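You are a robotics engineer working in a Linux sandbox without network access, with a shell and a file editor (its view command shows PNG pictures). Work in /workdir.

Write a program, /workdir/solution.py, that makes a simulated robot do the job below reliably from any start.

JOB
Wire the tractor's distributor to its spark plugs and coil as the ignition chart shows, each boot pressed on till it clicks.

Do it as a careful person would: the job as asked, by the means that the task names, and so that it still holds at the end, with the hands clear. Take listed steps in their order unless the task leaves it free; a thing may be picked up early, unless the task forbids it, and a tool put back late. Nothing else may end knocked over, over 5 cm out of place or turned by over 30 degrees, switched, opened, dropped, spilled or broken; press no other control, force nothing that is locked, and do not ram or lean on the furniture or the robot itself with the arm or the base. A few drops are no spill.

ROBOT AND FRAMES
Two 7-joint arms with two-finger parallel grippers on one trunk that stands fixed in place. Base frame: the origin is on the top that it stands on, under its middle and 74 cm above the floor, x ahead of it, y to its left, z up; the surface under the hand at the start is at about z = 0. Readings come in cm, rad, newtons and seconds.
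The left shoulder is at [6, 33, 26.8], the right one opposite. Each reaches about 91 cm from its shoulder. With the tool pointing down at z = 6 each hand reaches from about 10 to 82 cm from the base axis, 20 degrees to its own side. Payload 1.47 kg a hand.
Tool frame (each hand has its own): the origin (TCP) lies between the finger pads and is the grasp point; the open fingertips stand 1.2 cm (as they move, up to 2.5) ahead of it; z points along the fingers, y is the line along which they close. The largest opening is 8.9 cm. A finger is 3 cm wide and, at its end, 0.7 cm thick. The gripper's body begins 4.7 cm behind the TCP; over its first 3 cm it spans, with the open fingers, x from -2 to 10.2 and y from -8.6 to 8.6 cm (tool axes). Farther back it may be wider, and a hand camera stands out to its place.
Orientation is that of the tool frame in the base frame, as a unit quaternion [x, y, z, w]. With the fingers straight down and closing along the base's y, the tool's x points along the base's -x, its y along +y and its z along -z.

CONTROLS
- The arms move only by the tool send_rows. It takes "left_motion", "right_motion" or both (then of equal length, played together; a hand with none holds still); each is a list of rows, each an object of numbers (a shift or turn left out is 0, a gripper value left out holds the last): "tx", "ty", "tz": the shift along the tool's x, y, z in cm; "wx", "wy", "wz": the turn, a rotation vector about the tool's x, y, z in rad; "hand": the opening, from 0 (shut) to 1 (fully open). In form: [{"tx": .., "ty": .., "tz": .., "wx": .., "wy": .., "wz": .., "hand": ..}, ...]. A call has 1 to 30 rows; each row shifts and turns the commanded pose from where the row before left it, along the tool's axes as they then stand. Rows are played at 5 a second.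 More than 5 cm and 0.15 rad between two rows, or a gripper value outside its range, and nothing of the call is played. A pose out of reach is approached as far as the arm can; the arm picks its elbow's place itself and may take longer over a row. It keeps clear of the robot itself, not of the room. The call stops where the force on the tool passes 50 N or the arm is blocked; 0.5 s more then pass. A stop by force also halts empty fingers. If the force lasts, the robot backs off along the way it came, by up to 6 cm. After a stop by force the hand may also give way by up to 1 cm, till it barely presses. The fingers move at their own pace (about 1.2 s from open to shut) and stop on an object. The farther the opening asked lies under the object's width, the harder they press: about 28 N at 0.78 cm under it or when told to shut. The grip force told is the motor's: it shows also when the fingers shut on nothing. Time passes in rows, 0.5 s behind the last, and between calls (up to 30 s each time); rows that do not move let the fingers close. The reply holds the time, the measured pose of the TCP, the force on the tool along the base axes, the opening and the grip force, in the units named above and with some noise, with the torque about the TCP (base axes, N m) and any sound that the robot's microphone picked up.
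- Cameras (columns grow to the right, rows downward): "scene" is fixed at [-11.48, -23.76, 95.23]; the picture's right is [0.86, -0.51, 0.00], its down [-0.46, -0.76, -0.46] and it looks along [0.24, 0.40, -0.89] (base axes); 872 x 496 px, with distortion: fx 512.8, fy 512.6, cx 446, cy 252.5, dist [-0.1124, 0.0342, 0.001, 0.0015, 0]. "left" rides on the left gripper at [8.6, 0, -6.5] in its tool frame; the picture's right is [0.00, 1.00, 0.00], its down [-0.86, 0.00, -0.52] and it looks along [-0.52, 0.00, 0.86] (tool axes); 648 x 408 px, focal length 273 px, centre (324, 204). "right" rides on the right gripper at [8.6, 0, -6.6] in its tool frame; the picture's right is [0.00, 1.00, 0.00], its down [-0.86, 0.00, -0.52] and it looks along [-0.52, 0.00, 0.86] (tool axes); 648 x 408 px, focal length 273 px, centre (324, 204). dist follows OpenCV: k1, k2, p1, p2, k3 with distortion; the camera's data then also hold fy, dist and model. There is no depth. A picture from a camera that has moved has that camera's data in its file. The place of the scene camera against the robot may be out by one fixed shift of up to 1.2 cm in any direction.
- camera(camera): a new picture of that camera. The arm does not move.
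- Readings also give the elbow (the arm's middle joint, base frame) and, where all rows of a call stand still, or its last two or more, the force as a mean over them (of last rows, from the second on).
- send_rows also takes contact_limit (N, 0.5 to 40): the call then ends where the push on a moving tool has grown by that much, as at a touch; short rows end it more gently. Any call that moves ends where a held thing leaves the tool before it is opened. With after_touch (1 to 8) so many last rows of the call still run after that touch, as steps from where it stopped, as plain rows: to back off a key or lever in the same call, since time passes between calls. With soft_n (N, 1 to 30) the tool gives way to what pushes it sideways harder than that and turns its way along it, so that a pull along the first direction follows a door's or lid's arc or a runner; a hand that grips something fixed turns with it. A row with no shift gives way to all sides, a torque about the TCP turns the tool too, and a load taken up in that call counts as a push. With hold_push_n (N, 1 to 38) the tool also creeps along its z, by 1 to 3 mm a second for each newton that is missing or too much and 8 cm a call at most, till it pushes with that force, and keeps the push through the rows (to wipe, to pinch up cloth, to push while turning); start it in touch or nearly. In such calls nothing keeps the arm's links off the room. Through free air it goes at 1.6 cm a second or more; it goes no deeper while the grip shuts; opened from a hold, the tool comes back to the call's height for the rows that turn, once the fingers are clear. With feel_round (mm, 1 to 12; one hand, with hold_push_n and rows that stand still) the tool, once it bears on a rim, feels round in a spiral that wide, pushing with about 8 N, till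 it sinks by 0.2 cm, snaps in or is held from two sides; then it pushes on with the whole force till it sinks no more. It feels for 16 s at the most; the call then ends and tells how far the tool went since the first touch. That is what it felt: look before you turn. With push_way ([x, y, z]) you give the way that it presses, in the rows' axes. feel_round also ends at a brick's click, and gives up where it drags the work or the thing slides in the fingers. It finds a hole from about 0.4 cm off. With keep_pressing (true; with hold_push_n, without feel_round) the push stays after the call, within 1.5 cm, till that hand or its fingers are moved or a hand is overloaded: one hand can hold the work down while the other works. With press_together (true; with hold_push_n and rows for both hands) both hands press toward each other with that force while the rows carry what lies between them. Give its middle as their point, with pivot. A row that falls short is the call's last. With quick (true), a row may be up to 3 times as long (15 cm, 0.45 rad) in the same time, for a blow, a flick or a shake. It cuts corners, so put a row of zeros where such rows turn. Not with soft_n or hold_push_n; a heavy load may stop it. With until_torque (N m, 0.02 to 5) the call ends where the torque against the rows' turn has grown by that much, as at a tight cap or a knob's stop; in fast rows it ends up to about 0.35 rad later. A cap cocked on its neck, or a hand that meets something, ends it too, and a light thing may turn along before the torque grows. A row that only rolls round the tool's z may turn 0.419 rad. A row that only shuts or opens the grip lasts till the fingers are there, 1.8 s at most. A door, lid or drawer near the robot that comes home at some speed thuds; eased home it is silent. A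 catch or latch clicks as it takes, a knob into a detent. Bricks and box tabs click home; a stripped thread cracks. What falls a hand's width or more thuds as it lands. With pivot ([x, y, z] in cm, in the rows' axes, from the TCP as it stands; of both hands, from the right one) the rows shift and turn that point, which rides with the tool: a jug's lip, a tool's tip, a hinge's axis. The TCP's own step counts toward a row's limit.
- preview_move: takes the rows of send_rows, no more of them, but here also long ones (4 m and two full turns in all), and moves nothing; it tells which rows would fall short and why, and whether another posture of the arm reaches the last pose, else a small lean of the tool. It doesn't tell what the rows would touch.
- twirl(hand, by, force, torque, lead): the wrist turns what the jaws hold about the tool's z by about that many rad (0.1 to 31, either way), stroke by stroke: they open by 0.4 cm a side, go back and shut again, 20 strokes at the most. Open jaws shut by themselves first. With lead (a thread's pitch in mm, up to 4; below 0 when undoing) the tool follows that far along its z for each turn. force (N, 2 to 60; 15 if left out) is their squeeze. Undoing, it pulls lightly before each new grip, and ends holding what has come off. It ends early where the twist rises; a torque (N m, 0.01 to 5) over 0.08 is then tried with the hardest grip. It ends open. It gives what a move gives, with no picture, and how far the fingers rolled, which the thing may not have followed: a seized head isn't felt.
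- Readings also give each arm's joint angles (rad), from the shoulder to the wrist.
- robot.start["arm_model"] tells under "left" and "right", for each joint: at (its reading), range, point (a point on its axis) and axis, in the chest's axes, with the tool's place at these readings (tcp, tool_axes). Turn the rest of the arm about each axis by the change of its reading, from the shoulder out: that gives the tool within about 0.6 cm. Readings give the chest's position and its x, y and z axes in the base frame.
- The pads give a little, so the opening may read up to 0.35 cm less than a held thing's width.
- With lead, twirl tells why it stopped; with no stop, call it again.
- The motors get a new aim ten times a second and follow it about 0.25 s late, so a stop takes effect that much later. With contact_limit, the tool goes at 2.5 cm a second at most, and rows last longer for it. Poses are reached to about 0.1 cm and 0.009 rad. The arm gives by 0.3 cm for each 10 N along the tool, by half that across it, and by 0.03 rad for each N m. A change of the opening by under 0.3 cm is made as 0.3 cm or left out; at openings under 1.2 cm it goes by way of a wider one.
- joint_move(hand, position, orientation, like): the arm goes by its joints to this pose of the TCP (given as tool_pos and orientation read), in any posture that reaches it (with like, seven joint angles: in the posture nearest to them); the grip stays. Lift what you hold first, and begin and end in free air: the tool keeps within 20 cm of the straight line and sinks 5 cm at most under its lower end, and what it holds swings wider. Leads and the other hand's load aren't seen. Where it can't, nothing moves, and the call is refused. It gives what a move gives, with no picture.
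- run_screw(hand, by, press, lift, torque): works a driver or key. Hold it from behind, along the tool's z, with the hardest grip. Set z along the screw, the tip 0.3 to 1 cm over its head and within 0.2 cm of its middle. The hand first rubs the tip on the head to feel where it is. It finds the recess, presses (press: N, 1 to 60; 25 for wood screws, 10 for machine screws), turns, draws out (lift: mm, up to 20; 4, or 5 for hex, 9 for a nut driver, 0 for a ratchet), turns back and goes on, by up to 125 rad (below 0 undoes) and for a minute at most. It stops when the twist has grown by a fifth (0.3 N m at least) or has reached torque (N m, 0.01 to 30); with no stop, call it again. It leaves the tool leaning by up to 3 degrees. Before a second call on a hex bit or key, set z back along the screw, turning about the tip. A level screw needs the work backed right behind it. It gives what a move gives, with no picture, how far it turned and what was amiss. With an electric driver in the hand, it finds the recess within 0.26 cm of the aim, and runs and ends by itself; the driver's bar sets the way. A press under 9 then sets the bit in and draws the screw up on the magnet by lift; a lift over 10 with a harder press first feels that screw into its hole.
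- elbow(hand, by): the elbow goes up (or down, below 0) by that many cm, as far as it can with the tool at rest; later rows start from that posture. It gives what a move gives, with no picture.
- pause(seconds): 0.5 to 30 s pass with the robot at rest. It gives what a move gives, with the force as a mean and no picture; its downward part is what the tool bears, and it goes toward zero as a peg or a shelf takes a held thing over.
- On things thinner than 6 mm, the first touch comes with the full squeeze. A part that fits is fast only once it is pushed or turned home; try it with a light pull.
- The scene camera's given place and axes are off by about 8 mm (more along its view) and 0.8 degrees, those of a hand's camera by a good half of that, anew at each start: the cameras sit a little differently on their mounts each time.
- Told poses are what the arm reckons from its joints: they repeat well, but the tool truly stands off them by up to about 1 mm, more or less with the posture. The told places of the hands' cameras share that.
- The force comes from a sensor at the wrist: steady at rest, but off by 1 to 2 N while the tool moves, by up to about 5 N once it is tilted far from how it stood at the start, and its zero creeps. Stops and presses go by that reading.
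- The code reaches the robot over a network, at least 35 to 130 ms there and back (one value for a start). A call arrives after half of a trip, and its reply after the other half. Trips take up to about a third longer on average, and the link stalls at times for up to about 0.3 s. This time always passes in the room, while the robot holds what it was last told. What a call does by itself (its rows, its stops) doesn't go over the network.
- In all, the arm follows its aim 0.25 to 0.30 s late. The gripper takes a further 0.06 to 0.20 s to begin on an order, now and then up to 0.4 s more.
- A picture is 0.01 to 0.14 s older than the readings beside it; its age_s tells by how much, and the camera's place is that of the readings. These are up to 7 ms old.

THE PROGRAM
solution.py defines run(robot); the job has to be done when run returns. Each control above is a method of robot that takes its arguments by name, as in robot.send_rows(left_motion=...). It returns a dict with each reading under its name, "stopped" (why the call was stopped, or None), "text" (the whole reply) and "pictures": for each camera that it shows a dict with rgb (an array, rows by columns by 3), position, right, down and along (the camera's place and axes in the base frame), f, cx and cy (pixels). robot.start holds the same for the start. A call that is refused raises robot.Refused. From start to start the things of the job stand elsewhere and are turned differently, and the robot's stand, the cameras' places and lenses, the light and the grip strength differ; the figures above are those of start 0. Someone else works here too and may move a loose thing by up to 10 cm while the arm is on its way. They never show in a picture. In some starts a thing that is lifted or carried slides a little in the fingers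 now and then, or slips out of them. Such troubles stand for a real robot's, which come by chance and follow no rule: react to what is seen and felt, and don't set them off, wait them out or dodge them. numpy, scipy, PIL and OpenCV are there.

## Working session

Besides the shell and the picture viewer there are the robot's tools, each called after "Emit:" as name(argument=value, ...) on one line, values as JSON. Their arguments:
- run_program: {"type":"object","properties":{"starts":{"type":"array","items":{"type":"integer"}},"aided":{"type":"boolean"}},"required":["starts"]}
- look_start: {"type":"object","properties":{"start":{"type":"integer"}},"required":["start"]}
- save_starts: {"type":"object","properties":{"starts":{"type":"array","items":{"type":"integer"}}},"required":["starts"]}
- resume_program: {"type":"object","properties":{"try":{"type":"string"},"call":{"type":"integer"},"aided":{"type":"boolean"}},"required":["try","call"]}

Start 0 reads:
time: 0.0
left_tool_pos: [6.85, 73.04, 38.13]
left_orientation: [0.0, 1.0, 0.0, 0.0]
left_wrist_force: [0.0, 0.0, 0.0]
left_wrist_torque: [0.0, 0.0, 0.0]
left_width: 8.87
left_gripper_force: 0.1
left_joint angles: [-1.511, -0.248, -0.031, 1.861, -0.007, 1.529, 1.599]
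left_elbow: [5.7, 30.9, 56.49]
right_tool_pos: [39.0, 3.77, 32.95]
right_orientation: [0.0, 1.0, 0.0, 0.0]
right_wrist_force: [0.0, 0.0, 0.0]
right_wrist_torque: [0.0, 0.0, 0.0]
right_width: 8.87
right_gripper_force: 0.0
right_joint angles: [0.757, 0.051, 0.086, 1.691, -0.005, 1.4, -2.299]
right_elbow: [10.59, -28.09, 55.82]
chest position: [-0.01, 0.01, 26.8]
chest axes: [[1.0, 0.0, 0.0], [0.0, 1.0, 0.0], [0.0, 0.0, 1.0]]
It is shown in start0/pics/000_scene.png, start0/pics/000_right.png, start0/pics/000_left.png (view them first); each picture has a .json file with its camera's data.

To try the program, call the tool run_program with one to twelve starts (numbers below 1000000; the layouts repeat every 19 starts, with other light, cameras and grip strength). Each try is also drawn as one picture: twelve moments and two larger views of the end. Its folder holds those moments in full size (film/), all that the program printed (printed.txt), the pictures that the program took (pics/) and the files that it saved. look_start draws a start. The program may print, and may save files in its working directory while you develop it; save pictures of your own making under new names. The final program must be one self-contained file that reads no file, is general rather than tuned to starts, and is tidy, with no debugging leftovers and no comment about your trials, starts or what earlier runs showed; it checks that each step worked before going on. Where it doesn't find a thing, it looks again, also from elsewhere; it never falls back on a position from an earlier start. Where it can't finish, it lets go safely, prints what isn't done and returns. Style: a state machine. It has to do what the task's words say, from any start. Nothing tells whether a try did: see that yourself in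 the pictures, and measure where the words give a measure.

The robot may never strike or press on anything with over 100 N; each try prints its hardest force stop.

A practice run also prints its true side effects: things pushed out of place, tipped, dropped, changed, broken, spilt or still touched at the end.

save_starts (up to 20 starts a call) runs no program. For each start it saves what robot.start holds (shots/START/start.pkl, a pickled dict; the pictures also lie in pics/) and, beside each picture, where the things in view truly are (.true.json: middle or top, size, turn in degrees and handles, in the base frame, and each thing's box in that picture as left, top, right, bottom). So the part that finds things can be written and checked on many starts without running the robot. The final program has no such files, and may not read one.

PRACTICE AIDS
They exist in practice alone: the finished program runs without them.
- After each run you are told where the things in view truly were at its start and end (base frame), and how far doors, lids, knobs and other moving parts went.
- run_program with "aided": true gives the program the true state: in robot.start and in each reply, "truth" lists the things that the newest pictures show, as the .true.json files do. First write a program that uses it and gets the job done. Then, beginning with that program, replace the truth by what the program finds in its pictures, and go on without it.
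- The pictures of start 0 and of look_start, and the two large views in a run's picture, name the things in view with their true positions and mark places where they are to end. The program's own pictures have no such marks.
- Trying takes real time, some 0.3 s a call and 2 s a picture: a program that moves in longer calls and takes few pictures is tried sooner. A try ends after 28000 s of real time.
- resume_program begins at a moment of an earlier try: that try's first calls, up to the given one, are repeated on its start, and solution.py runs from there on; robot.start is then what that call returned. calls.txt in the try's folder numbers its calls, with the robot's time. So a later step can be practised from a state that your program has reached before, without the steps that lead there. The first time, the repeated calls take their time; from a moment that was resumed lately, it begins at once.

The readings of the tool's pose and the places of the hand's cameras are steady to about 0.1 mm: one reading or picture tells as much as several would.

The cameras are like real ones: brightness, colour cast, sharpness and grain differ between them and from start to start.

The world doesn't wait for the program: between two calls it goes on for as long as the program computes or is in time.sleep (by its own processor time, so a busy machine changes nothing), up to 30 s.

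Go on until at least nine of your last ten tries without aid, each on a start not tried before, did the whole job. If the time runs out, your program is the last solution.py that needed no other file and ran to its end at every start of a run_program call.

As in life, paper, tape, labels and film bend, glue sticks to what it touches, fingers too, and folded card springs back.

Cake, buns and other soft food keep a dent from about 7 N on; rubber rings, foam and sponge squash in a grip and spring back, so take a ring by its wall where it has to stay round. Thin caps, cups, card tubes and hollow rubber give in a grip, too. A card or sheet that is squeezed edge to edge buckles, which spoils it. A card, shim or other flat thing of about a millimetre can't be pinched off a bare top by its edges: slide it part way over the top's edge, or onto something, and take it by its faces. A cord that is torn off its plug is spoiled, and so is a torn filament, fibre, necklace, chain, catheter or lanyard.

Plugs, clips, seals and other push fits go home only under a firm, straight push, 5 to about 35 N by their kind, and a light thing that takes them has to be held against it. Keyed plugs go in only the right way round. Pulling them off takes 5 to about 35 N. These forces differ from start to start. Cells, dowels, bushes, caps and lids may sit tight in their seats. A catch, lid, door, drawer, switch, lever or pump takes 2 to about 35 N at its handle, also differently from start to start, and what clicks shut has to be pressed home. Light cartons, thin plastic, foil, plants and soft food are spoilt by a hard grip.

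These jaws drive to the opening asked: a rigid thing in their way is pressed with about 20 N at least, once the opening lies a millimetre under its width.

```bash
cd /workdir; ls -laR . | head -50; for f in start0/pics/*.json; do echo $f; cat $f; echo; done; nproc; free -g; python3 -V; pip list 2>/dev/null
```

```text
.:
total 16
drwxr-xr-x  4 agent agent 4096 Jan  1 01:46 .
drwxr-xr-x 22 root  root  4096 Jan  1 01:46 ..
drwxr-xr-x  2 agent agent 4096 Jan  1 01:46 pics
drwxr-xr-x  3 agent agent 4096 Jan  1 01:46 start0

./pics:
total 8
drwxr-xr-x 2 agent agent 4096 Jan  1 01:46 .
drwxr-xr-x 4 agent agent 4096 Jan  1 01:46 ..

./start0:
total 12
drwxr-xr-x 3 agent agent 4096 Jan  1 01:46 .
drwxr-xr-x 4 agent agent 4096 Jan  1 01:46 ..
drwxr-xr-x 2 agent agent 4096 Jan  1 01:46 pics

./start0/pics:
total 1292
drwxr-xr-x 2 agent agent   4096 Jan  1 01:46 .
drwxr-xr-x 3 agent agent   4096 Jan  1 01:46 ..
-rw-r--r-- 1 agent agent    185 Jan  1  1970 000_left.json
-rw-r--r-- 1 agent agent 343468 Jan  1  1970 000_left.png
-rw-r--r-- 1 agent agent    186 Jan  1  1970 000_right.json
-rw-r--r-- 1 agent agent 381047 Jan  1  1970 000_right.png
-rw-r--r-- 1 agent agent    274 Jan  1  1970 000_scene.json
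-rw-r--r-- 1 agent agent 570793 Jan  1  1970 000_scene.png
start0/pics/000_left.json
{"position": [-1.81, 73.03, 44.63], "right": [0.0, 1.0, -0.0002], "down": [0.8548, 0.0, 0.519], "along": [0.519, -0.0001, -0.8548], "f": 273.4, "cx": 324.0, "cy": 204.0, "age_s": 0.052}
start0/pics/000_right.json
{"position": [30.27, 3.75, 39.57], "right": [0.0004, 1.0, 0.0], "down": [0.8545, -0.0003, 0.5194], "along": [0.5194, -0.0, -0.8545], "f": 273.4, "cx": 324.0, "cy": 204.0, "age_s": 0.021}
start0/pics/000_scene.json
{"position": [-11.48, -23.76, 95.23], "right": [0.8574, -0.5147, 0.0], "down": [-0.4564, -0.7603, -0.4622], "along": [0.2379, 0.3963, -0.8868], "f": 512.8, "cx": 446.0, "cy": 252.5, "fy": 512.6, "dist": [-0.1124, 0.0342, 0.001, 0.0015, 0], "model": "radial", "age_s": 0.122}
2
               total        used        free      shared  buff/cache   available
Mem:               3           0           3           0           0           3
Swap:              0           0           0
Python 3.13.15
```

View /workdir/start0/pics/000_scene.png

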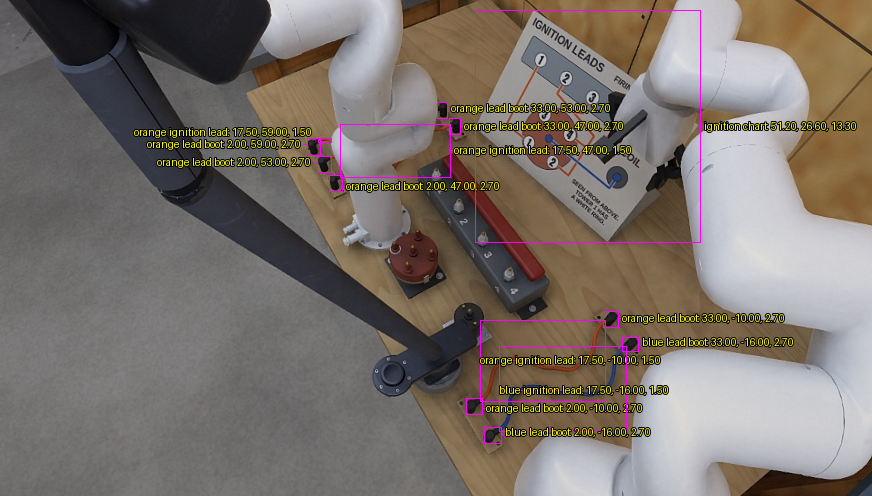

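View /workdir/start0/pics/000_right.png

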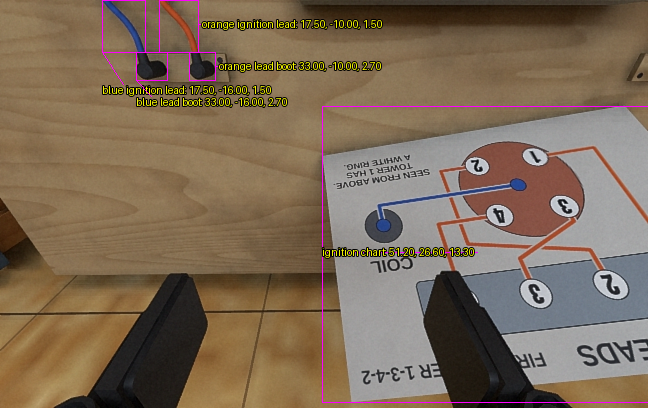

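View /workdir/start0/pics/000_left.png

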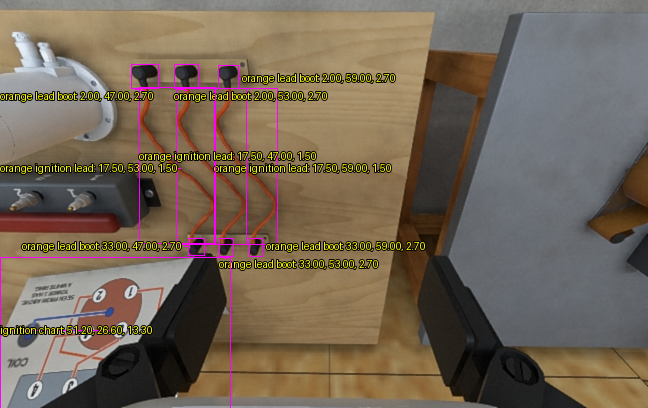

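Emit:
save_starts(starts=[0,1,2,3,4,5,6,7,8,9,10,11,12,13,14,15,16,17,18])

```text
shots/0: start.pkl, pics/000_scene.true.json, pics/000_right.true.json, pics/000_left.true.json
shots/1: start.pkl, pics/000_scene.true.json, pics/000_right.true.json, pics/000_left.true.json
shots/2: start.pkl, pics/000_scene.true.json, pics/000_right.true.json, pics/000_left.true.json
shots/3: start.pkl, pics/000_scene.true.json, pics/000_right.true.json, pics/000_left.true.json
shots/4: start.pkl, pics/000_scene.true.json, pics/000_right.true.json, pics/000_left.true.json
shots/5: start.pkl, pics/000_scene.true.json, pics/000_right.true.json, pics/000_left.true.json
shots/6: start.pkl, pics/000_scene.true.json, pics/000_right.true.json, pics/000_left.true.json
shots/7: start.pkl, pics/000_scene.true.json, pics/000_right.true.json, pics/000_left.true.json
shots/8: start.pkl, pics/000_scene.true.json, pics/000_right.true.json, pics/000_left.true.json
shots/9: start.pkl, pics/000_scene.true.json, pics/000_right.true.json, pics/000_left.true.json
shots/10: start.pkl, pics/000_scene.true.json, pics/000_right.true.json, pics/000_left.true.json
shots/11: start.pkl, pics/000_scene.true.json, pics/000_right.true.json, pics/000_left.true.json
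shots/12: start.pkl, pics/000_scene.true.json, pics/000_right.true.json, pics/000_left.true.json
shots/13: start.pkl, pics/000_scene.true.json, pics/000_right.true.json, pics/000_left.true.json
shots/14: start.pkl, pics/000_scene.true.json, pics/000_right.true.json, pics/000_left.true.json
shots/15: start.pkl, pics/000_scene.true.json, pics/000_right.true.json, pics/000_left.true.json
shots/16: start.pkl, pics/000_scene.true.json, pics/000_right.true.json, pics/000_left.true.json
shots/17: start.pkl, pics/000_scene.true.json, pics/000_right.true.json, pics/000_left.true.json
shots/18: start.pkl, pics/000_scene.true.json, pics/000_right.true.json, pics/000_left.true.json
```

```bash
cd /workdir; ls shots/0 shots/0/pics; cat shots/0/pics/000_scene.true.json; echo; cat shots/0/pics/000_right.true.json; python3 -c "
import pickle
s=pickle.load(open('shots/0/start.pkl','rb'))
for k,v in s.items():
    if k=='pictures':
        for c,p in v.items(): print(c,{a:(b if a!='rgb' else b.shape) for a,b in p.items()})
    else: print(k,v)
"; python3 -c "import cv2,scipy,numpy,PIL; print(cv2.__version__,scipy.__version__,numpy.__version__,PIL.__version__)"
```

```text
shots/0:
pics
start.pkl

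shots/0/pics:
000_left.json
000_left.png
000_left.true.json
000_right.json
000_right.png
000_right.true.json
000_scene.json
000_scene.png
000_scene.true.json
{"time_s": 0.0, "things": [{"name": "orange ignition lead", "centre": [17.5, 59.0, 1.5], "corners": [[25.9, 63.1, 1.2], [3.4, 59.0, 3.7], [8.5, 55.5, 1.5], [31.6, 59.0, 3.7]], "top_z": 3.7, "box": [318, 138, 331, 142]}, {"name": "orange lead boot", "centre": [2.0, 59.0, 2.7], "size": [2.8, 1.8, 3.7], "yaw": 0.0, "tilt": 0, "foot_top_z": [0.8, 4.5], "box": [307, 138, 320, 155]}, {"name": "orange lead boot", "centre": [33.0, 59.0, 2.7], "size": [2.8, 1.8, 3.7], "yaw": 180.0, "tilt": 0, "foot_top_z": [0.8, 4.5]}, {"name": "orange ignition lead", "centre": [17.5, 53.0, 1.5], "corners": [[25.9, 57.1, 1.2], [3.4, 53.0, 3.7], [8.5, 49.5, 1.5], [31.6, 53.0, 3.7]], "top_z": 3.7}, {"name": "orange lead boot", "centre": [2.0, 53.0, 2.7], "size": [2.8, 1.8, 3.7], "yaw": 0.0, "tilt": 0, "foot_top_z": [0.8, 4.5], "box": [317, 156, 331, 172]}, {"name": "orange lead boot", "centre": [33.0, 53.0, 2.7], "size": [2.8, 1.8, 3.7], "yaw": 180.0, "tilt": 0, "foot_top_z": [0.8, 4.5], "box": [437, 102, 447, 118]}, {"name": "orange ignition lead", "centre": [17.5, 47.0, 1.5], "corners": [[25.9, 51.1, 1.2], [3.4, 47.0, 3.7], [8.5, 43.5, 1.5], [31.6, 47.0, 3.7]], "top_z": 3.7, "box": [340, 124, 450, 177]}, {"name": "orange lead boot", "centre": [2.0, 47.0, 2.7], "size": [2.8, 1.8, 3.7], "yaw": 0.0, "tilt": 0, "foot_top_z": [0.8, 4.5], "box": [329, 175, 342, 191]}, {"name": "orange lead boot", "centre": [33.0, 47.0, 2.7], "size": [2.8, 1.8, 3.7], "yaw": 180.0, "tilt": 0, "foot_top_z": [0.8, 4.5], "box": [449, 118, 460, 134]}, {"name": "orange ignition lead", "centre": [17.5, -10.0, 1.5], "corners": [[9.2, -6.2, 1.2], [3.4, -10.0, 3.7], [26.4, -13.4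, 1.5], [31.6, -10.0, 3.7]], "top_z": 3.7, "box": [480, 320, 605, 401]}, {"name": "orange lead boot", "centre": [2.0, -10.0, 2.7], "size": [2.8, 1.8, 3.7], "yaw": 0.0, "tilt": 0, "foot_top_z": [0.8, 4.5], "box": [466, 398, 482, 414]}, {"name": "orange lead boot", "centre": [33.0, -10.0, 2.7], "size": [2.8, 1.8, 3.7], "yaw": -180.0, "tilt": 0, "foot_top_z": [0.8, 4.5], "box": [603, 311, 618, 327]}, {"name": "blue ignition lead", "centre": [17.5, -16.0, 1.5], "corners": [[9.1, -11.9, 1.2], [3.4, -16.0, 3.7], [25.9, -19.9, 1.2], [31.6, -16.0, 3.7]], "top_z": 3.7, "box": [499, 346, 626, 431]}, {"name": "blue lead boot", "centre": [2.0, -16.0, 2.7], "size": [2.8, 1.8, 3.7], "yaw": 0.0, "tilt": 0, "foot_top_z": [0.8, 4.5], "box": [484, 427, 501, 443]}, {"name": "blue lead boot", "centre": [33.0, -16.0, 2.7], "size": [2.8, 1.8, 3.7], "yaw": -180.0, "tilt": 0, "foot_top_z": [0.8, 4.5], "box": [622, 337, 638, 351]}, {"name": "ignition chart", "centre": [51.2, 26.6, 13.3], "size": [42.0, 19.3, 26.5], "yaw": -80.0, "tilt": 0, "foot_top_z": [0.0, 26.5], "box": [475, 10, 700, 242]}]}
{"time_s": 0.0, "things": [{"name": "orange ignition lead", "centre": [17.5, 59.0, 1.5], "corners": [[25.9, 63.1, 1.2], [3.4, 59.0, 3.7], [8.5, 55.5, 1.5], [31.6, 59.0, 3.7]], "top_z": 3.7}, {"name": "orange lead boot", "centre": [2.0, 59.0, 2.7], "size": [2.8, 1.8, 3.7], "yaw": 0.0, "tilt": 0, "foot_top_z": [0.8, 4.5]}, {"name": "orange lead boot", "centre": [33.0, 59.0, 2.7], "size": [2.8, 1.8, 3.7], "yaw": 180.0, "tilt": 0, "foot_top_z": [0.8, 4.5]}, {"name": "orange ignition lead", "centre": [17.5, 53.0, 1.5], "corners": [[25.9, 57.1, 1.2], [3.4, 53.0, 3.7], [8.5, 49.5, 1.5], [31.6, 53.0, 3.7]], "top_z": 3.7}, {"name": "orange lead boot", "centre": [2.0, 53.0, 2.7], "size": [2.8, 1.8, 3.7], "yaw": 0.0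, "tilt": 0, "foot_top_z": [0.8, 4.5]}, {"name": "orange lead boot", "centre": [33.0, 53.0, 2.7], "size": [2.8, 1.8, 3.7], "yaw": 180.0, "tilt": 0, "foot_top_z": [0.8, 4.5]}, {"name": "orange ignition lead", "centre": [17.5, 47.0, 1.5], "corners": [[25.9, 51.1, 1.2], [3.4, 47.0, 3.7], [8.5, 43.5, 1.5], [31.6, 47.0, 3.7]], "top_z": 3.7}, {"name": "orange lead boot", "centre": [2.0, 47.0, 2.7], "size": [2.8, 1.8, 3.7], "yaw": 0.0, "tilt": 0, "foot_top_z": [0.8, 4.5]}, {"name": "orange lead boot", "centre": [33.0, 47.0, 2.7], "size": [2.8, 1.8, 3.7], "yaw": 180.0, "tilt": 0, "foot_top_z": [0.8, 4.5]}, {"name": "orange ignition lead", "centre": [17.5, -10.0, 1.5], "corners": [[9.2, -6.2, 1.2], [3.4, -10.0, 3.7], [26.4, -13.4, 1.5], [31.6, -10.0, 3.7]], "top_z": 3.7, "box": [159, 0, 198, 52]}, {"name": "orange lead boot", "centre": [2.0, -10.0, 2.7], "size": [2.8, 1.8, 3.7], "yaw": 0.0, "tilt": 0, "foot_top_z": [0.8, 4.5]}, {"name": "orange lead boot", "centre": [33.0, -10.0, 2.7], "size": [2.8, 1.8, 3.7], "yaw": -180.0, "tilt": 0, "foot_top_z": [0.8, 4.5], "box": [189, 52, 215, 80]}, {"name": "blue ignition lead", "centre": [17.5, -16.0, 1.5], "corners": [[9.1, -11.9, 1.2], [3.4, -16.0, 3.7], [25.9, -19.9, 1.2], [31.6, -16.0, 3.7]], "top_z": 3.7, "box": [102, 0, 145, 52]}, {"name": "blue lead boot", "centre": [2.0, -16.0, 2.7], "size": [2.8, 1.8, 3.7], "yaw": 0.0, "tilt": 0, "foot_top_z": [0.8, 4.5]}, {"name": "blue lead boot", "centre": [33.0, -16.0, 2.7], "size": [2.8, 1.8, 3.7], "yaw": -180.0, "tilt": 0, "foot_top_z": [0.8, 4.5], "box": [136, 52, 167, 80]}, {"name": "ignition chart", "centre": [51.2, 26.6, 13.3], "size": [42.0, 19.3, 26.5], "yaw": -80.0, "tilt": 0, "foot_top_z": [0.0, 26.5], "box": [322, 106, 648, 402]}]}stopped None
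text time: 0.0
left_tool_pos: [6.85, 73.04, 38.13]
left_orientation: [0.0, 1.0, 0.0, 0.0]
left_wrist_force: [0.0, 0.0, 0.0]
left_wrist_torque: [0.0, 0.0, 0.0]
left_width: 8.87
left_gripper_force: 0.1
left_joint angles: [-1.511, -0.248, -0.031, 1.861, -0.007, 1.529, 1.599]
left_elbow: [5.7, 30.9, 56.49]
right_tool_pos: [39.0, 3.77, 32.95]
right_orientation: [0.0, 1.0, 0.0, 0.0]
right_wrist_force: [0.0, 0.0, 0.0]
right_wrist_torque: [0.0, 0.0, 0.0]
right_width: 8.87
right_gripper_force: 0.0
right_joint angles: [0.757, 0.051, 0.086, 1.691, -0.005, 1.4, -2.299]
right_elbow: [10.59, -28.09, 55.82]
chest position: [-0.01, 0.01, 26.8]
chest axes: [[1.0, 0.0, 0.0], [0.0, 1.0, 0.0], [0.0, 0.0, 1.0]]
time 0.0
left_tool_pos [6.85, 73.04, 38.13]
left_orientation [0.0, 1.0, 0.0, 0.0]
left_wrist_force [0.0, 0.0, 0.0]
left_wrist_torque [0.0, 0.0, 0.0]
left_width 8.87
left_gripper_force 0.1
left_joint angles [-1.511, -0.248, -0.031, 1.861, -0.007, 1.529, 1.599]
left_elbow [5.7, 30.9, 56.49]
right_tool_pos [39.0, 3.77, 32.95]
right_orientation [0.0, 1.0, 0.0, 0.0]
right_wrist_force [0.0, 0.0, 0.0]
right_wrist_torque [0.0, 0.0, 0.0]
right_width 8.87
right_gripper_force 0.0
right_joint angles [0.757, 0.051, 0.086, 1.691, -0.005, 1.4, -2.299]
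right_elbow [10.59, -28.09, 55.82]
chest position [-0.01, 0.01, 26.8]
chest axes [[1.0, 0.0, 0.0], [0.0, 1.0, 0.0], [0.0, 0.0, 1.0]]
scene {'position': array([-11.48, -23.76,  95.23]), 'right': array([ 0.8574, -0.5147,  0.    ]), 'down': array([-0.4564, -0.7603, -0.4622]), 'along': array([ 0.2379,  0.3963, -0.8868]), 'f': 512.8, 'cx': 446.0, 'cy': 252.5, 'fy': 512.6, 'dist': array([-0.1124,  0.0342,  0.001 ,  0.0015,  0.    ]), 'model': 'radial', 'age_s': 0.122, 'rgb': (496, 872, 3)}
right {'position': array([30.27,  3.75, 39.57]), 'right': array([4.e-04, 1.e+00, 0.e+00]), 'down': array([ 8.545e-01, -3.000e-04,  5.194e-01]), 'along': array([ 0.5194, -0.    , -0.8545]), 'f': 273.4, 'cx': 324.0, 'cy': 204.0, 'age_s': 0.021, 'rgb': (408, 648, 3)}
left {'position': array([-1.81, 73.03, 44.63]), 'right': array([ 0.e+00,  1.e+00, -2.e-04]), 'down': array([0.8548, 0.    , 0.519 ]), 'along': array([ 5.190e-01, -1.000e-04, -8.548e-01]), 'f': 273.4, 'cx': 324.0, 'cy': 204.0, 'age_s': 0.052, 'rgb': (408, 648, 3)}
arm_model {'left': {'at': [-1.51198, -0.24801, -0.03159, 1.86052, -0.00768, 1.52908, 1.59925], 'range': [[-3.05433, 3.05433], [-2.02458, 2.05949], [-3.05433, 3.05433], [-0.05236, 3.15905], [-3.05433, 3.05433], [-1.65806, 3.10669], [-3.05433, 3.05433]], 'point': [[6.0, 33.0, 0.0], [6.0, 33.0, 0.0], [5.58, 25.82, 28.41], [5.71, 30.91, 29.7], [6.63, 65.44, 36.01], [6.63, 65.44, 36.01], [6.85, 73.04, 26.31]], 'axis': [[0.0, 0.0, -1.0], [-0.9983, 0.0588, 0.0], [0.0144, 0.245, -0.9694], [-0.9996, 0.0281, -0.0078], [-0.0284, -0.9987, 0.0418], [-0.9996, 0.0284, 0.0], [0.0, 0.0001, 1.0]], 'slides': [False, False, False, False, False, False, False], 'tcp': [6.85, 73.04, 11.33], 'tool_axes': [[-1.0, 0.0, 0.0], [0.0, 1.0, -0.0001], [0.0, -0.0001, -1.0]]}, 'right': {'at': [0.75695, 0.05061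, 0.08535, 1.69053, -0.00471, 1.40028, -2.29825], 'range': [[-3.05433, 3.05433], [-2.02458, 2.05949], [-3.05433, 3.05433], [-0.05236, 3.15905], [-3.05433, 3.05433], [-1.65806, 3.10669], [-3.05433, 3.05433]], 'point': [[6.0, -33.0, 0.0], [6.0, -33.0, 0.0], [7.08, -31.98, 29.27], [10.57, -28.07, 29.0], [33.92, -1.91, 30.84], [33.92, -1.91, 30.84], [38.98, 3.76, 21.14]], 'axis': [[0.0, 0.0, 1.0], [-0.6868, 0.7269, 0.0], [0.0368, 0.0347, 0.9987], [-0.7461, 0.6658, 0.0043], [0.6557, 0.7358, -0.1694], [-0.7466, 0.6652, -0.0004], [0.0006, 0.0, -1.0]], 'slides': [False, False, False, False, False, False, False], 'tcp': [38.99, 3.76, 6.16], 'tool_axes': [[-1.0, 0.0004, -0.0006], [0.0004, 1.0, 0.0], [0.0006, 0.0, -1.0]]}}
4.12.0 1.16.1 2.3.5 12.3.0
```

```bash
cd /workdir; mkdir -p v; python3 -c "
import cv2,numpy as np
for g in range(0,19,4):
    ims=[cv2.imread(f'shots/{i}/pics/000_scene.png') for i in range(g,min(g+4,19))]
    for k,im in enumerate(ims): cv2.putText(im,str(g+k),(10,30),0,1,(0,255,255),2)
    while len(ims)<4: ims.append(np.zeros_like(ims[0]))
    print([i.shape for i in ims])
    cv2.imwrite(f'v/sc{g}.png',np.vstack([np.hstack(ims[:2]),np.hstack(ims[2:])]))
"
```

```text
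[(496, 872, 3), (496, 872, 3), (496, 872, 3), (496, 872, 3)]
[(496, 872, 3), (496, 872, 3), (496, 872, 3), (496, 872, 3)]
[(496, 872, 3), (496, 872, 3), (496, 872, 3), (496, 872, 3)]
[(496, 872, 3), (496, 872, 3), (496, 872, 3), (496, 872, 3)]
[(496, 872, 3), (496, 872, 3), (496, 872, 3), (496, 872, 3)]
```

View /workdir/v/sc0.png

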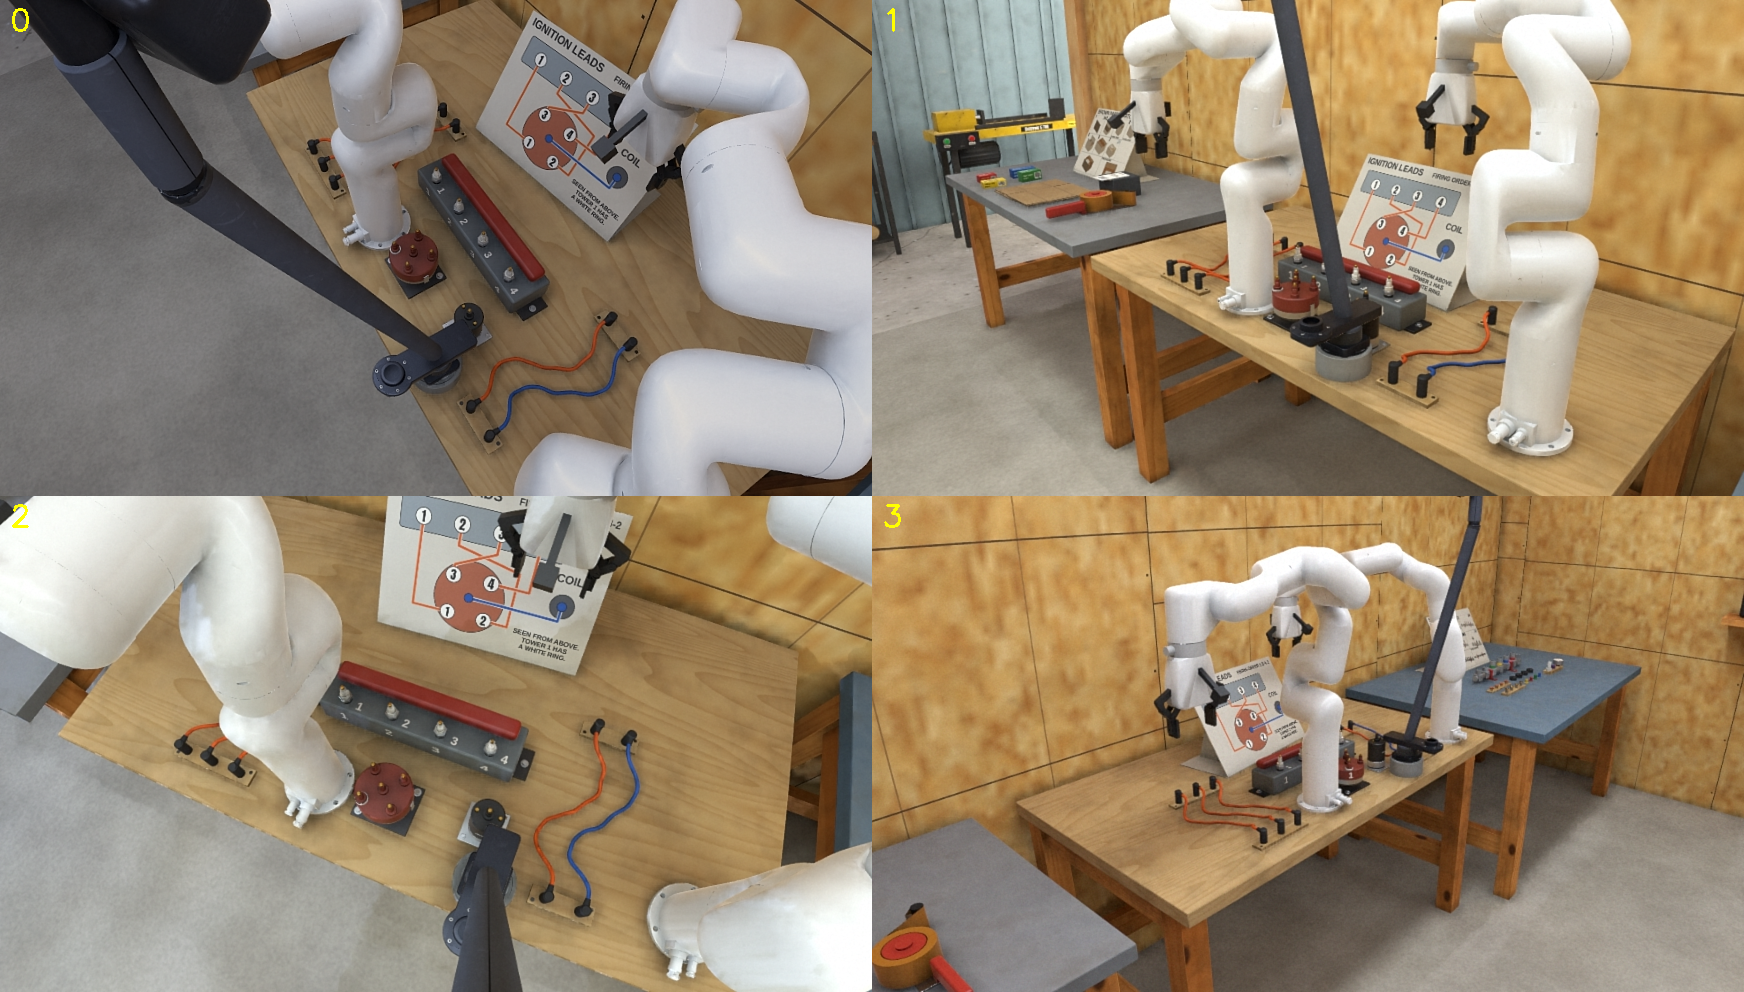

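View /workdir/v/sc4.png

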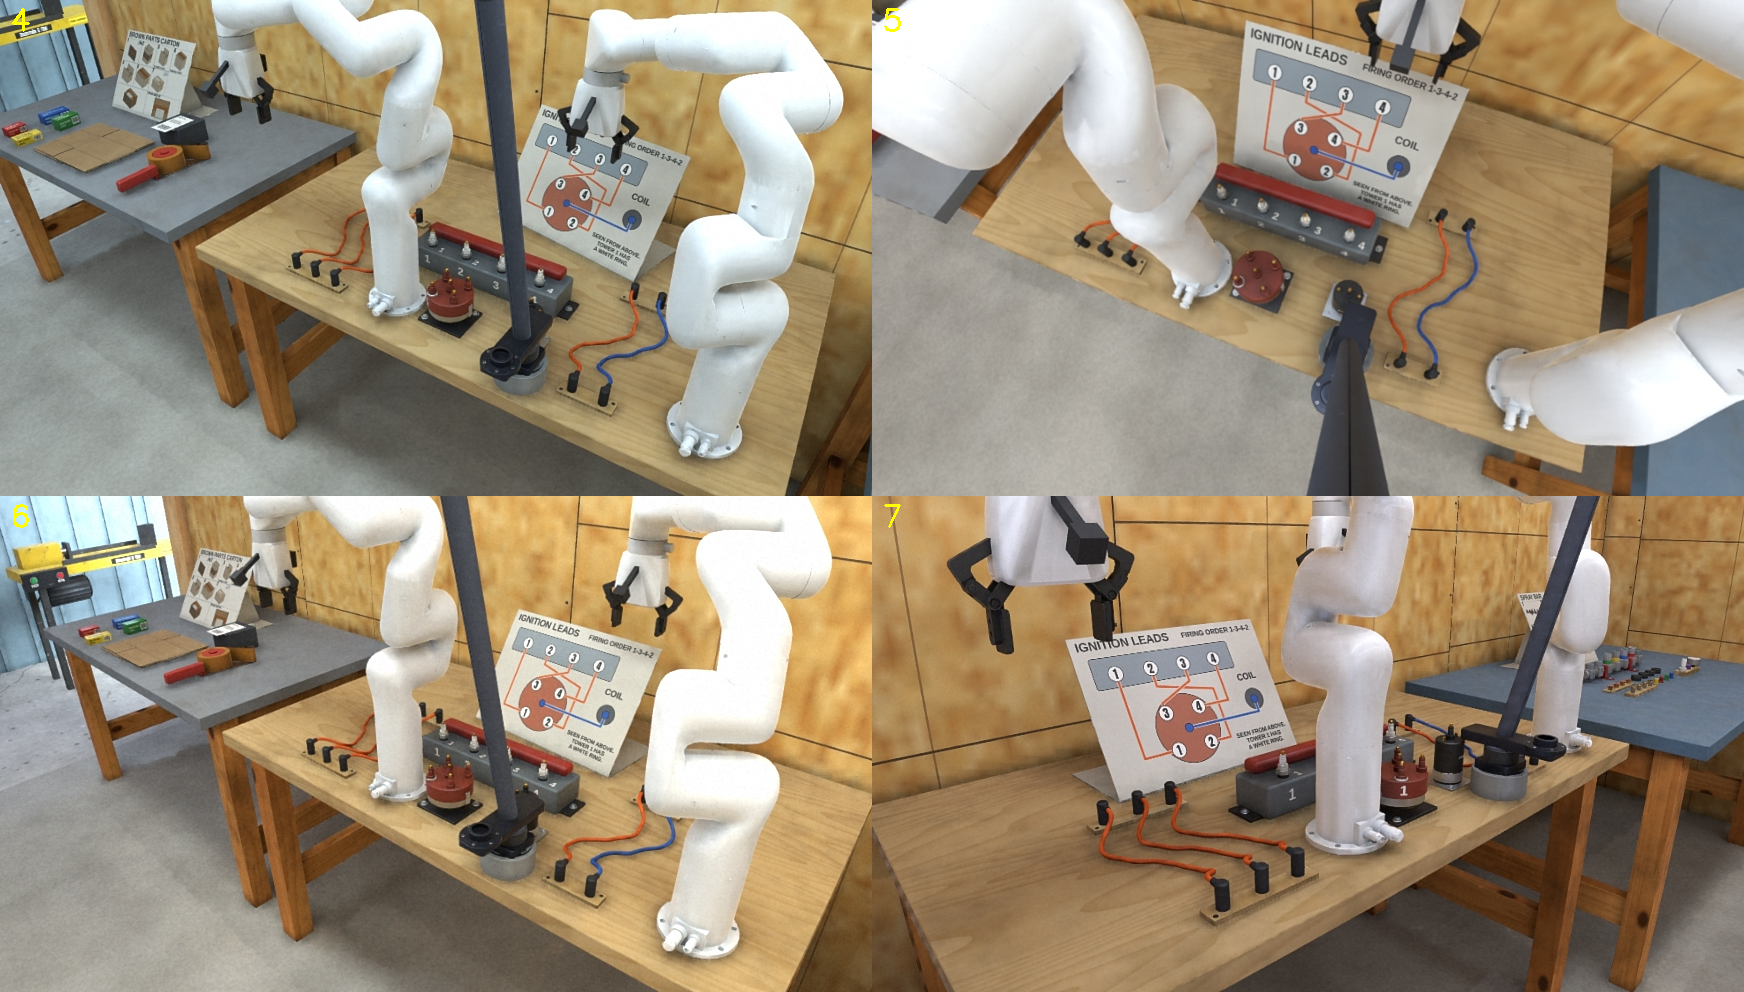

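```bash
cd /workdir; python3 -c "
import json,pickle
for i in range(19):
    s=pickle.load(open(f'shots/{i}/start.pkl','rb'))
    print(i,s['left_tool_pos'],s['left_orientation'],s['right_tool_pos'],s['right_orientation'],s['chest position'], s['pictures']['scene']['position'])
    seen=set()
    for c in ['scene','left','right']:
        t=json.load(open(f'shots/{i}/pics/000_{c}.true.json'))
        for th in t['things']:
            k=(th['name'],tuple(th['centre']),th.get('yaw'))
            if k in seen: continue
            seen.add(k)
    print('   ',[ (k[0][:4],k[1],k[2]) for k in sorted(seen,key=lambda k:(k[0],k[1][1],k[1][0])) if 'ignition lead' not in k[0]])
"
```

```text
0 [6.85, 73.04, 38.13] [0.0, 1.0, 0.0, 0.0] [39.0, 3.77, 32.95] [0.0, 1.0, 0.0, 0.0] [-0.01, 0.01, 26.8] [-11.48 -23.76  95.23]
    [('blue', (2.0, -16.0, 2.7), 0.0), ('blue', (33.0, -16.0, 2.7), -180.0), ('igni', (51.2, 26.6, 13.3), -80.0), ('oran', (2.0, -10.0, 2.7), 0.0), ('oran', (33.0, -10.0, 2.7), -180.0), ('oran', (2.0, 47.0, 2.7), 0.0), ('oran', (33.0, 47.0, 2.7), 180.0), ('oran', (2.0, 53.0, 2.7), 0.0), ('oran', (33.0, 53.0, 2.7), 180.0), ('oran', (2.0, 59.0, 2.7), 0.0), ('oran', (33.0, 59.0, 2.7), 180.0)]
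1 [6.79, 73.02, 28.75] [-0.001, 1.0, 0.0, 0.0] [38.6, 6.61, 34.41] [0.0, 1.0, 0.0, 0.0] [-0.01, 0.0, 26.8] [-72.25 -65.72  56.63]
    [('blue', (2.0, -16.0, 2.7), 0.0), ('blue', (33.0, -16.0, 2.7), -180.0), ('igni', (44.5, 20.2, 13.3), -96.0), ('oran', (2.0, -10.0, 2.7), 0.0), ('oran', (33.0, -10.0, 2.7), -180.0), ('oran', (2.0, 47.0, 2.7), 0.0), ('oran', (33.0, 47.0, 2.7), 180.0), ('oran', (2.0, 53.0, 2.7), 0.0), ('oran', (33.0, 53.0, 2.7), 180.0), ('oran', (2.0, 59.0, 2.7), 0.0), ('oran', (33.0, 59.0, 2.7), 180.0)]
2 [6.88, 73.05, 35.42] [0.001, 1.0, 0.0, 0.0] [38.73, 6.02, 28.92] [0.0, 1.0, 0.001, 0.0] [0.01, -0.01, 26.8] [-9.81  2.59 76.33]
    [('blue', (2.0, -16.0, 2.7), 0.0), ('blue', (33.0, -16.0, 2.7), -180.0), ('igni', (52.4, 18.1, 13.3), -86.0), ('oran', (2.0, -10.0, 2.7), 0.0), ('oran', (33.0, -10.0, 2.7), -180.0), ('oran', (2.0, 47.0, 2.7), 0.0), ('oran', (33.0, 47.0, 2.7), 180.0), ('oran', (2.0, 53.0, 2.7), 0.0), ('oran', (33.0, 53.0, 2.7), 180.0), ('oran', (2.0, 59.0, 2.7), 0.0), ('oran', (33.0, 59.0, 2.7), 180.0)]
3 [6.81, 73.01, 32.55] [0.0, 1.0, 0.0, 0.0] [46.21, 2.61, 30.59] [-0.001, 1.0, 0.0, 0.0] [-0.0, -0.0, 26.8] [-90.87 148.05  75.32]
    [('blue', (33.0, -16.0, 2.7), -180.0), ('igni', (49.4, 19.2, 13.3), -81.0), ('oran', (33.0, -10.0, 2.7), -180.0), ('oran', (2.0, 47.0, 2.7), 0.0), ('oran', (33.0, 47.0, 2.7), 180.0), ('oran', (2.0, 53.0, 2.7), 0.0), ('oran', (33.0, 53.0, 2.7), 180.0), ('oran', (2.0, 59.0, 2.7), 0.0), ('oran', (33.0, 59.0, 2.7), 180.0)]
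4 [6.85, 73.05, 34.05] [0.0, 1.0, 0.0, 0.0] [38.79, 5.44, 29.61] [0.0, 1.0, 0.0, 0.0] [-0.02, 0.0, 26.8] [-76.47 -34.92  85.01]
    [('blue', (2.0, -16.0, 2.7), 0.0), ('blue', (33.0, -16.0, 2.7), -180.0), ('igni', (53.7, 10.2, 13.3), -103.0), ('oran', (2.0, -10.0, 2.7), 0.0), ('oran', (33.0, -10.0, 2.7), -180.0), ('oran', (2.0, 47.0, 2.7), 0.0), ('oran', (33.0, 47.0, 2.7), 180.0), ('oran', (2.0, 53.0, 2.7), 0.0), ('oran', (33.0, 53.0, 2.7), 180.0), ('oran', (2.0, 59.0, 2.7), 0.0), ('oran', (33.0, 59.0, 2.7), 180.0)]
5 [6.89, 73.03, 39.08] [0.001, 1.0, 0.001, 0.0] [38.77, 5.86, 32.95] [0.001, 1.0, 0.001, 0.0] [-0.01, 0.0, 26.82] [-9.93  2.17 76.16]
    [('blue', (2.0, -16.0, 2.7), 0.0), ('blue', (33.0, -16.0, 2.7), -180.0), ('igni', (39.9, 16.2, 13.3), -93.0), ('oran', (2.0, -10.0, 2.7), 0.0), ('oran', (33.0, -10.0, 2.7), -180.0), ('oran', (2.0, 47.0, 2.7), 0.0), ('oran', (33.0, 47.0, 2.7), 180.0), ('oran', (2.0, 53.0, 2.7), 0.0), ('oran', (33.0, 53.0, 2.7), 180.0), ('oran', (2.0, 59.0, 2.7), 0.0), ('oran', (33.0, 59.0, 2.7), 180.0)]
6 [6.86, 73.05, 33.11] [0.0, 1.0, 0.0, 0.0] [46.21, 2.23, 32.75] [0.0, 1.0, 0.0, -0.001] [-0.0, -0.01, 26.79] [-72.47 -51.71  72.33]
    [('blue', (2.0, -16.0, 2.7), 0.0), ('igni', (49.8, 20.4, 13.3), -97.0), ('oran', (2.0, -10.0, 2.7), 0.0), ('oran', (33.0, -10.0, 2.7), -180.0), ('oran', (2.0, 47.0, 2.7), 0.0), ('oran', (33.0, 47.0, 2.7), 180.0), ('oran', (2.0, 53.0, 2.7), 0.0), ('oran', (33.0, 53.0, 2.7), 180.0), ('oran', (2.0, 59.0, 2.7), 0.0), ('oran', (33.0, 59.0, 2.7), 180.0)]
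7 [6.88, 73.05, 34.37] [0.001, 1.0, 0.0, 0.0] [38.83, 4.82, 32.6] [0.0, 1.0, 0.0, 0.0] [-0.02, -0.01, 26.8] [-52.21  94.19  42.66]
    [('blue', (2.0, -16.0, 2.7), 0.0), ('blue', (33.0, -16.0, 2.7), -180.0), ('igni', (50.9, 32.2, 13.3), -88.0), ('oran', (33.0, -10.0, 2.7), -180.0), ('oran', (2.0, 47.0, 2.7), 0.0), ('oran', (33.0, 47.0, 2.7), 180.0), ('oran', (2.0, 53.0, 2.7), 0.0), ('oran', (33.0, 53.0, 2.7), 180.0), ('oran', (2.0, 59.0, 2.7), 0.0), ('oran', (33.0, 59.0, 2.7), 180.0)]
8 [36.6, 42.37, 35.64] [0.001, 1.0, 0.0, 0.001] [38.94, 4.3, 33.41] [0.0, 1.0, 0.0, 0.0] [0.0, -0.01, 26.8] [-74.97 -62.87  48.63]
    [('blue', (2.0, -16.0, 2.7), 0.0), ('blue', (33.0, -16.0, 2.7), -180.0), ('igni', (49.2, 10.0, 13.3), -97.0), ('oran', (2.0, -10.0, 2.7), 0.0), ('oran', (33.0, -10.0, 2.7), -180.0), ('oran', (2.0, 47.0, 2.7), 0.0), ('oran', (33.0, 47.0, 2.7), 180.0), ('oran', (2.0, 53.0, 2.7), 0.0), ('oran', (33.0, 53.0, 2.7), 180.0), ('oran', (2.0, 59.0, 2.7), 0.0), ('oran', (33.0, 59.0, 2.7), 180.0)]
9 [6.83, 73.05, 29.35] [0.0, 1.0, 0.0, 0.0] [38.96, 3.15, 28.1] [0.0, 1.0, -0.001, 0.001] [-0.01, 0.0, 26.8] [-88.38 -36.5   61.55]
    [('blue', (2.0, -16.0, 2.7), 0.0), ('blue', (33.0, -16.0, 2.7), -180.0), ('igni', (52.2, 21.7, 13.3), -106.0), ('oran', (2.0, -10.0, 2.7), 0.0), ('oran', (33.0, -10.0, 2.7), -180.0), ('oran', (2.0, 47.0, 2.7), 0.0), ('oran', (2.0, 53.0, 2.7), 0.0), ('oran', (33.0, 53.0, 2.7), 180.0), ('oran', (2.0, 59.0, 2.7), 0.0), ('oran', (33.0, 59.0, 2.7), 180.0)]
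10 [6.84, 73.05, 29.72] [-0.001, 1.0, 0.0, 0.0] [31.58, 5.38, 36.99] [0.0, 1.0, 0.0, 0.0] [-0.01, -0.02, 26.8] [-63.76 124.83  64.42]
    [('blue', (33.0, -16.0, 2.7), -180.0), ('igni', (48.6, 27.1, 13.3), -85.0), ('oran', (33.0, -10.0, 2.7), -180.0), ('oran', (2.0, 47.0, 2.7), 0.0), ('oran', (33.0, 47.0, 2.7), 180.0), ('oran', (2.0, 53.0, 2.7), 0.0), ('oran', (33.0, 53.0, 2.7), 180.0), ('oran', (2.0, 59.0, 2.7), 0.0), ('oran', (33.0, 59.0, 2.7), 180.0)]
11 [6.85, 73.06, 32.38] [0.0, 1.0, 0.0, 0.0] [38.46, 7.51, 34.13] [0.0, 1.0, 0.0, 0.0] [0.01, 0.01, 26.8] [-71.74 118.94  53.91]
    [('blue', (2.0, -16.0, 2.7), 0.0), ('blue', (33.0, -16.0, 2.7), -180.0), ('igni', (52.0, 21.7, 13.3), -81.0), ('oran', (33.0, -10.0, 2.7), -180.0), ('oran', (2.0, 47.0, 2.7), 0.0), ('oran', (33.0, 47.0, 2.7), 180.0), ('oran', (2.0, 53.0, 2.7), 0.0), ('oran', (33.0, 53.0, 2.7), 180.0), ('oran', (2.0, 59.0, 2.7), 0.0), ('oran', (33.0, 59.0, 2.7), 180.0)]
12 [6.85, 73.05, 35.35] [0.0, 1.0, 0.001, 0.0] [38.47, 7.35, 34.59] [0.001, 1.0, 0.0, 0.0] [0.01, 0.0, 26.8] [-96.33 -91.5   77.97]
    [('blue', (2.0, -16.0, 2.7), 0.0), ('blue', (33.0, -16.0, 2.7), -180.0), ('igni', (42.3, 20.2, 13.3), -93.0), ('oran', (2.0, -10.0, 2.7), 0.0), ('oran', (33.0, -10.0, 2.7), -180.0), ('oran', (2.0, 47.0, 2.7), 0.0), ('oran', (33.0, 47.0, 2.7), 180.0), ('oran', (2.0, 53.0, 2.7), 0.0), ('oran', (33.0, 53.0, 2.7), 180.0), ('oran', (2.0, 59.0, 2.7), 0.0), ('oran', (33.0, 59.0, 2.7), 180.0)]
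13 [6.81, 73.04, 38.25] [0.0, 1.0, 0.0, 0.0] [38.45, 7.23, 34.74] [0.0, 1.0, 0.0, 0.0] [0.0, 0.01, 26.82] [-48.02 -39.79  53.07]
    [('blue', (2.0, -16.0, 2.7), 0.0), ('blue', (33.0, -16.0, 2.7), -180.0), ('igni', (47.5, 19.7, 13.3), -89.0), ('oran', (2.0, -10.0, 2.7), 0.0), ('oran', (33.0, -10.0, 2.7), -180.0), ('oran', (2.0, 47.0, 2.7), 0.0), ('oran', (33.0, 47.0, 2.7), 180.0), ('oran', (2.0, 53.0, 2.7), 0.0), ('oran', (33.0, 53.0, 2.7), 180.0), ('oran', (2.0, 59.0, 2.7), 0.0), ('oran', (33.0, 59.0, 2.7), 180.0)]
14 [6.84, 73.05, 32.74] [0.0, 1.0, 0.0, 0.0] [38.51, 7.08, 38.38] [0.0, 1.0, 0.0, 0.0] [-0.01, 0.0, 26.8] [-17.11 -23.89  92.32]
    [('blue', (2.0, -16.0, 2.7), 0.0), ('blue', (33.0, -16.0, 2.7), -180.0), ('igni', (52.9, 27.6, 13.3), -80.0), ('oran', (2.0, -10.0, 2.7), 0.0), ('oran', (33.0, -10.0, 2.7), -180.0), ('oran', (2.0, 47.0, 2.7), 0.0), ('oran', (33.0, 47.0, 2.7), 180.0), ('oran', (2.0, 53.0, 2.7), 0.0), ('oran', (33.0, 53.0, 2.7), 180.0), ('oran', (2.0, 59.0, 2.7), 0.0), ('oran', (33.0, 59.0, 2.7), 180.0)]
15 [6.82, 73.05, 31.78] [0.0, 1.0, 0.0, 0.0] [45.4, 8.78, 29.93] [0.0, 1.0, 0.0, 0.0] [-0.01, 0.0, 26.81] [-54.3  -34.45  35.6 ]
    [('blue', (2.0, -16.0, 2.7), 0.0), ('blue', (33.0, -16.0, 2.7), -180.0), ('igni', (52.5, 26.0, 13.3), -101.0), ('oran', (2.0, -10.0, 2.7), 0.0), ('oran', (33.0, -10.0, 2.7), -180.0), ('oran', (2.0, 47.0, 2.7), 0.0), ('oran', (33.0, 47.0, 2.7), 180.0), ('oran', (2.0, 53.0, 2.7), 0.0), ('oran', (33.0, 53.0, 2.7), 180.0), ('oran', (2.0, 59.0, 2.7), 0.0), ('oran', (33.0, 59.0, 2.7), 180.0)]
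16 [6.84, 73.05, 35.81] [0.0, 1.0, 0.001, 0.0] [39.15, 0.3, 38.34] [0.0, 1.0, 0.0, 0.0] [0.02, 0.0, 26.8] [-69.29 -23.48 103.83]
    [('blue', (2.0, -16.0, 2.7), 0.0), ('blue', (33.0, -16.0, 2.7), -180.0), ('igni', (52.1, 25.0, 13.3), -103.0), ('oran', (2.0, -10.0, 2.7), 0.0), ('oran', (33.0, -10.0, 2.7), -180.0), ('oran', (2.0, 47.0, 2.7), 0.0), ('oran', (33.0, 47.0, 2.7), 180.0), ('oran', (2.0, 53.0, 2.7), 0.0), ('oran', (33.0, 53.0, 2.7), 180.0), ('oran', (2.0, 59.0, 2.7), 0.0), ('oran', (33.0, 59.0, 2.7), 180.0)]
17 [6.87, 73.05, 32.88] [0.001, 1.0, 0.001, 0.0] [39.03, 2.85, 38.43] [0.0, 1.0, 0.0, 0.0] [0.0, -0.0, 26.81] [-128.73  -50.78   74.5 ]
    [('blue', (2.0, -16.0, 2.7), 0.0), ('blue', (33.0, -16.0, 2.7), -180.0), ('igni', (45.6, 15.6, 13.3), -106.0), ('oran', (2.0, -10.0, 2.7), 0.0), ('oran', (33.0, -10.0, 2.7), -180.0), ('oran', (2.0, 47.0, 2.7), 0.0), ('oran', (33.0, 47.0, 2.7), 180.0), ('oran', (2.0, 53.0, 2.7), 0.0), ('oran', (33.0, 53.0, 2.7), 180.0), ('oran', (2.0, 59.0, 2.7), 0.0), ('oran', (33.0, 59.0, 2.7), 180.0)]
18 [6.93, 73.06, 29.16] [0.001, 1.0, 0.0, 0.0] [46.26, 1.08, 32.93] [0.0, 1.0, 0.0, 0.0] [0.0, -0.01, 26.79] [ 15.68 -63.1   42.12]
    [('blue', (33.0, -16.0, 2.7), -180.0), ('igni', (51.3, 18.9, 13.3), -81.0), ('oran', (33.0, -10.0, 2.7), -180.0), ('oran', (2.0, 47.0, 2.7), 0.0), ('oran', (33.0, 47.0, 2.7), 180.0), ('oran', (2.0, 53.0, 2.7), 0.0), ('oran', (33.0, 53.0, 2.7), 180.0), ('oran', (2.0, 59.0, 2.7), 0.0), ('oran', (33.0, 59.0, 2.7), 180.0)]
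```

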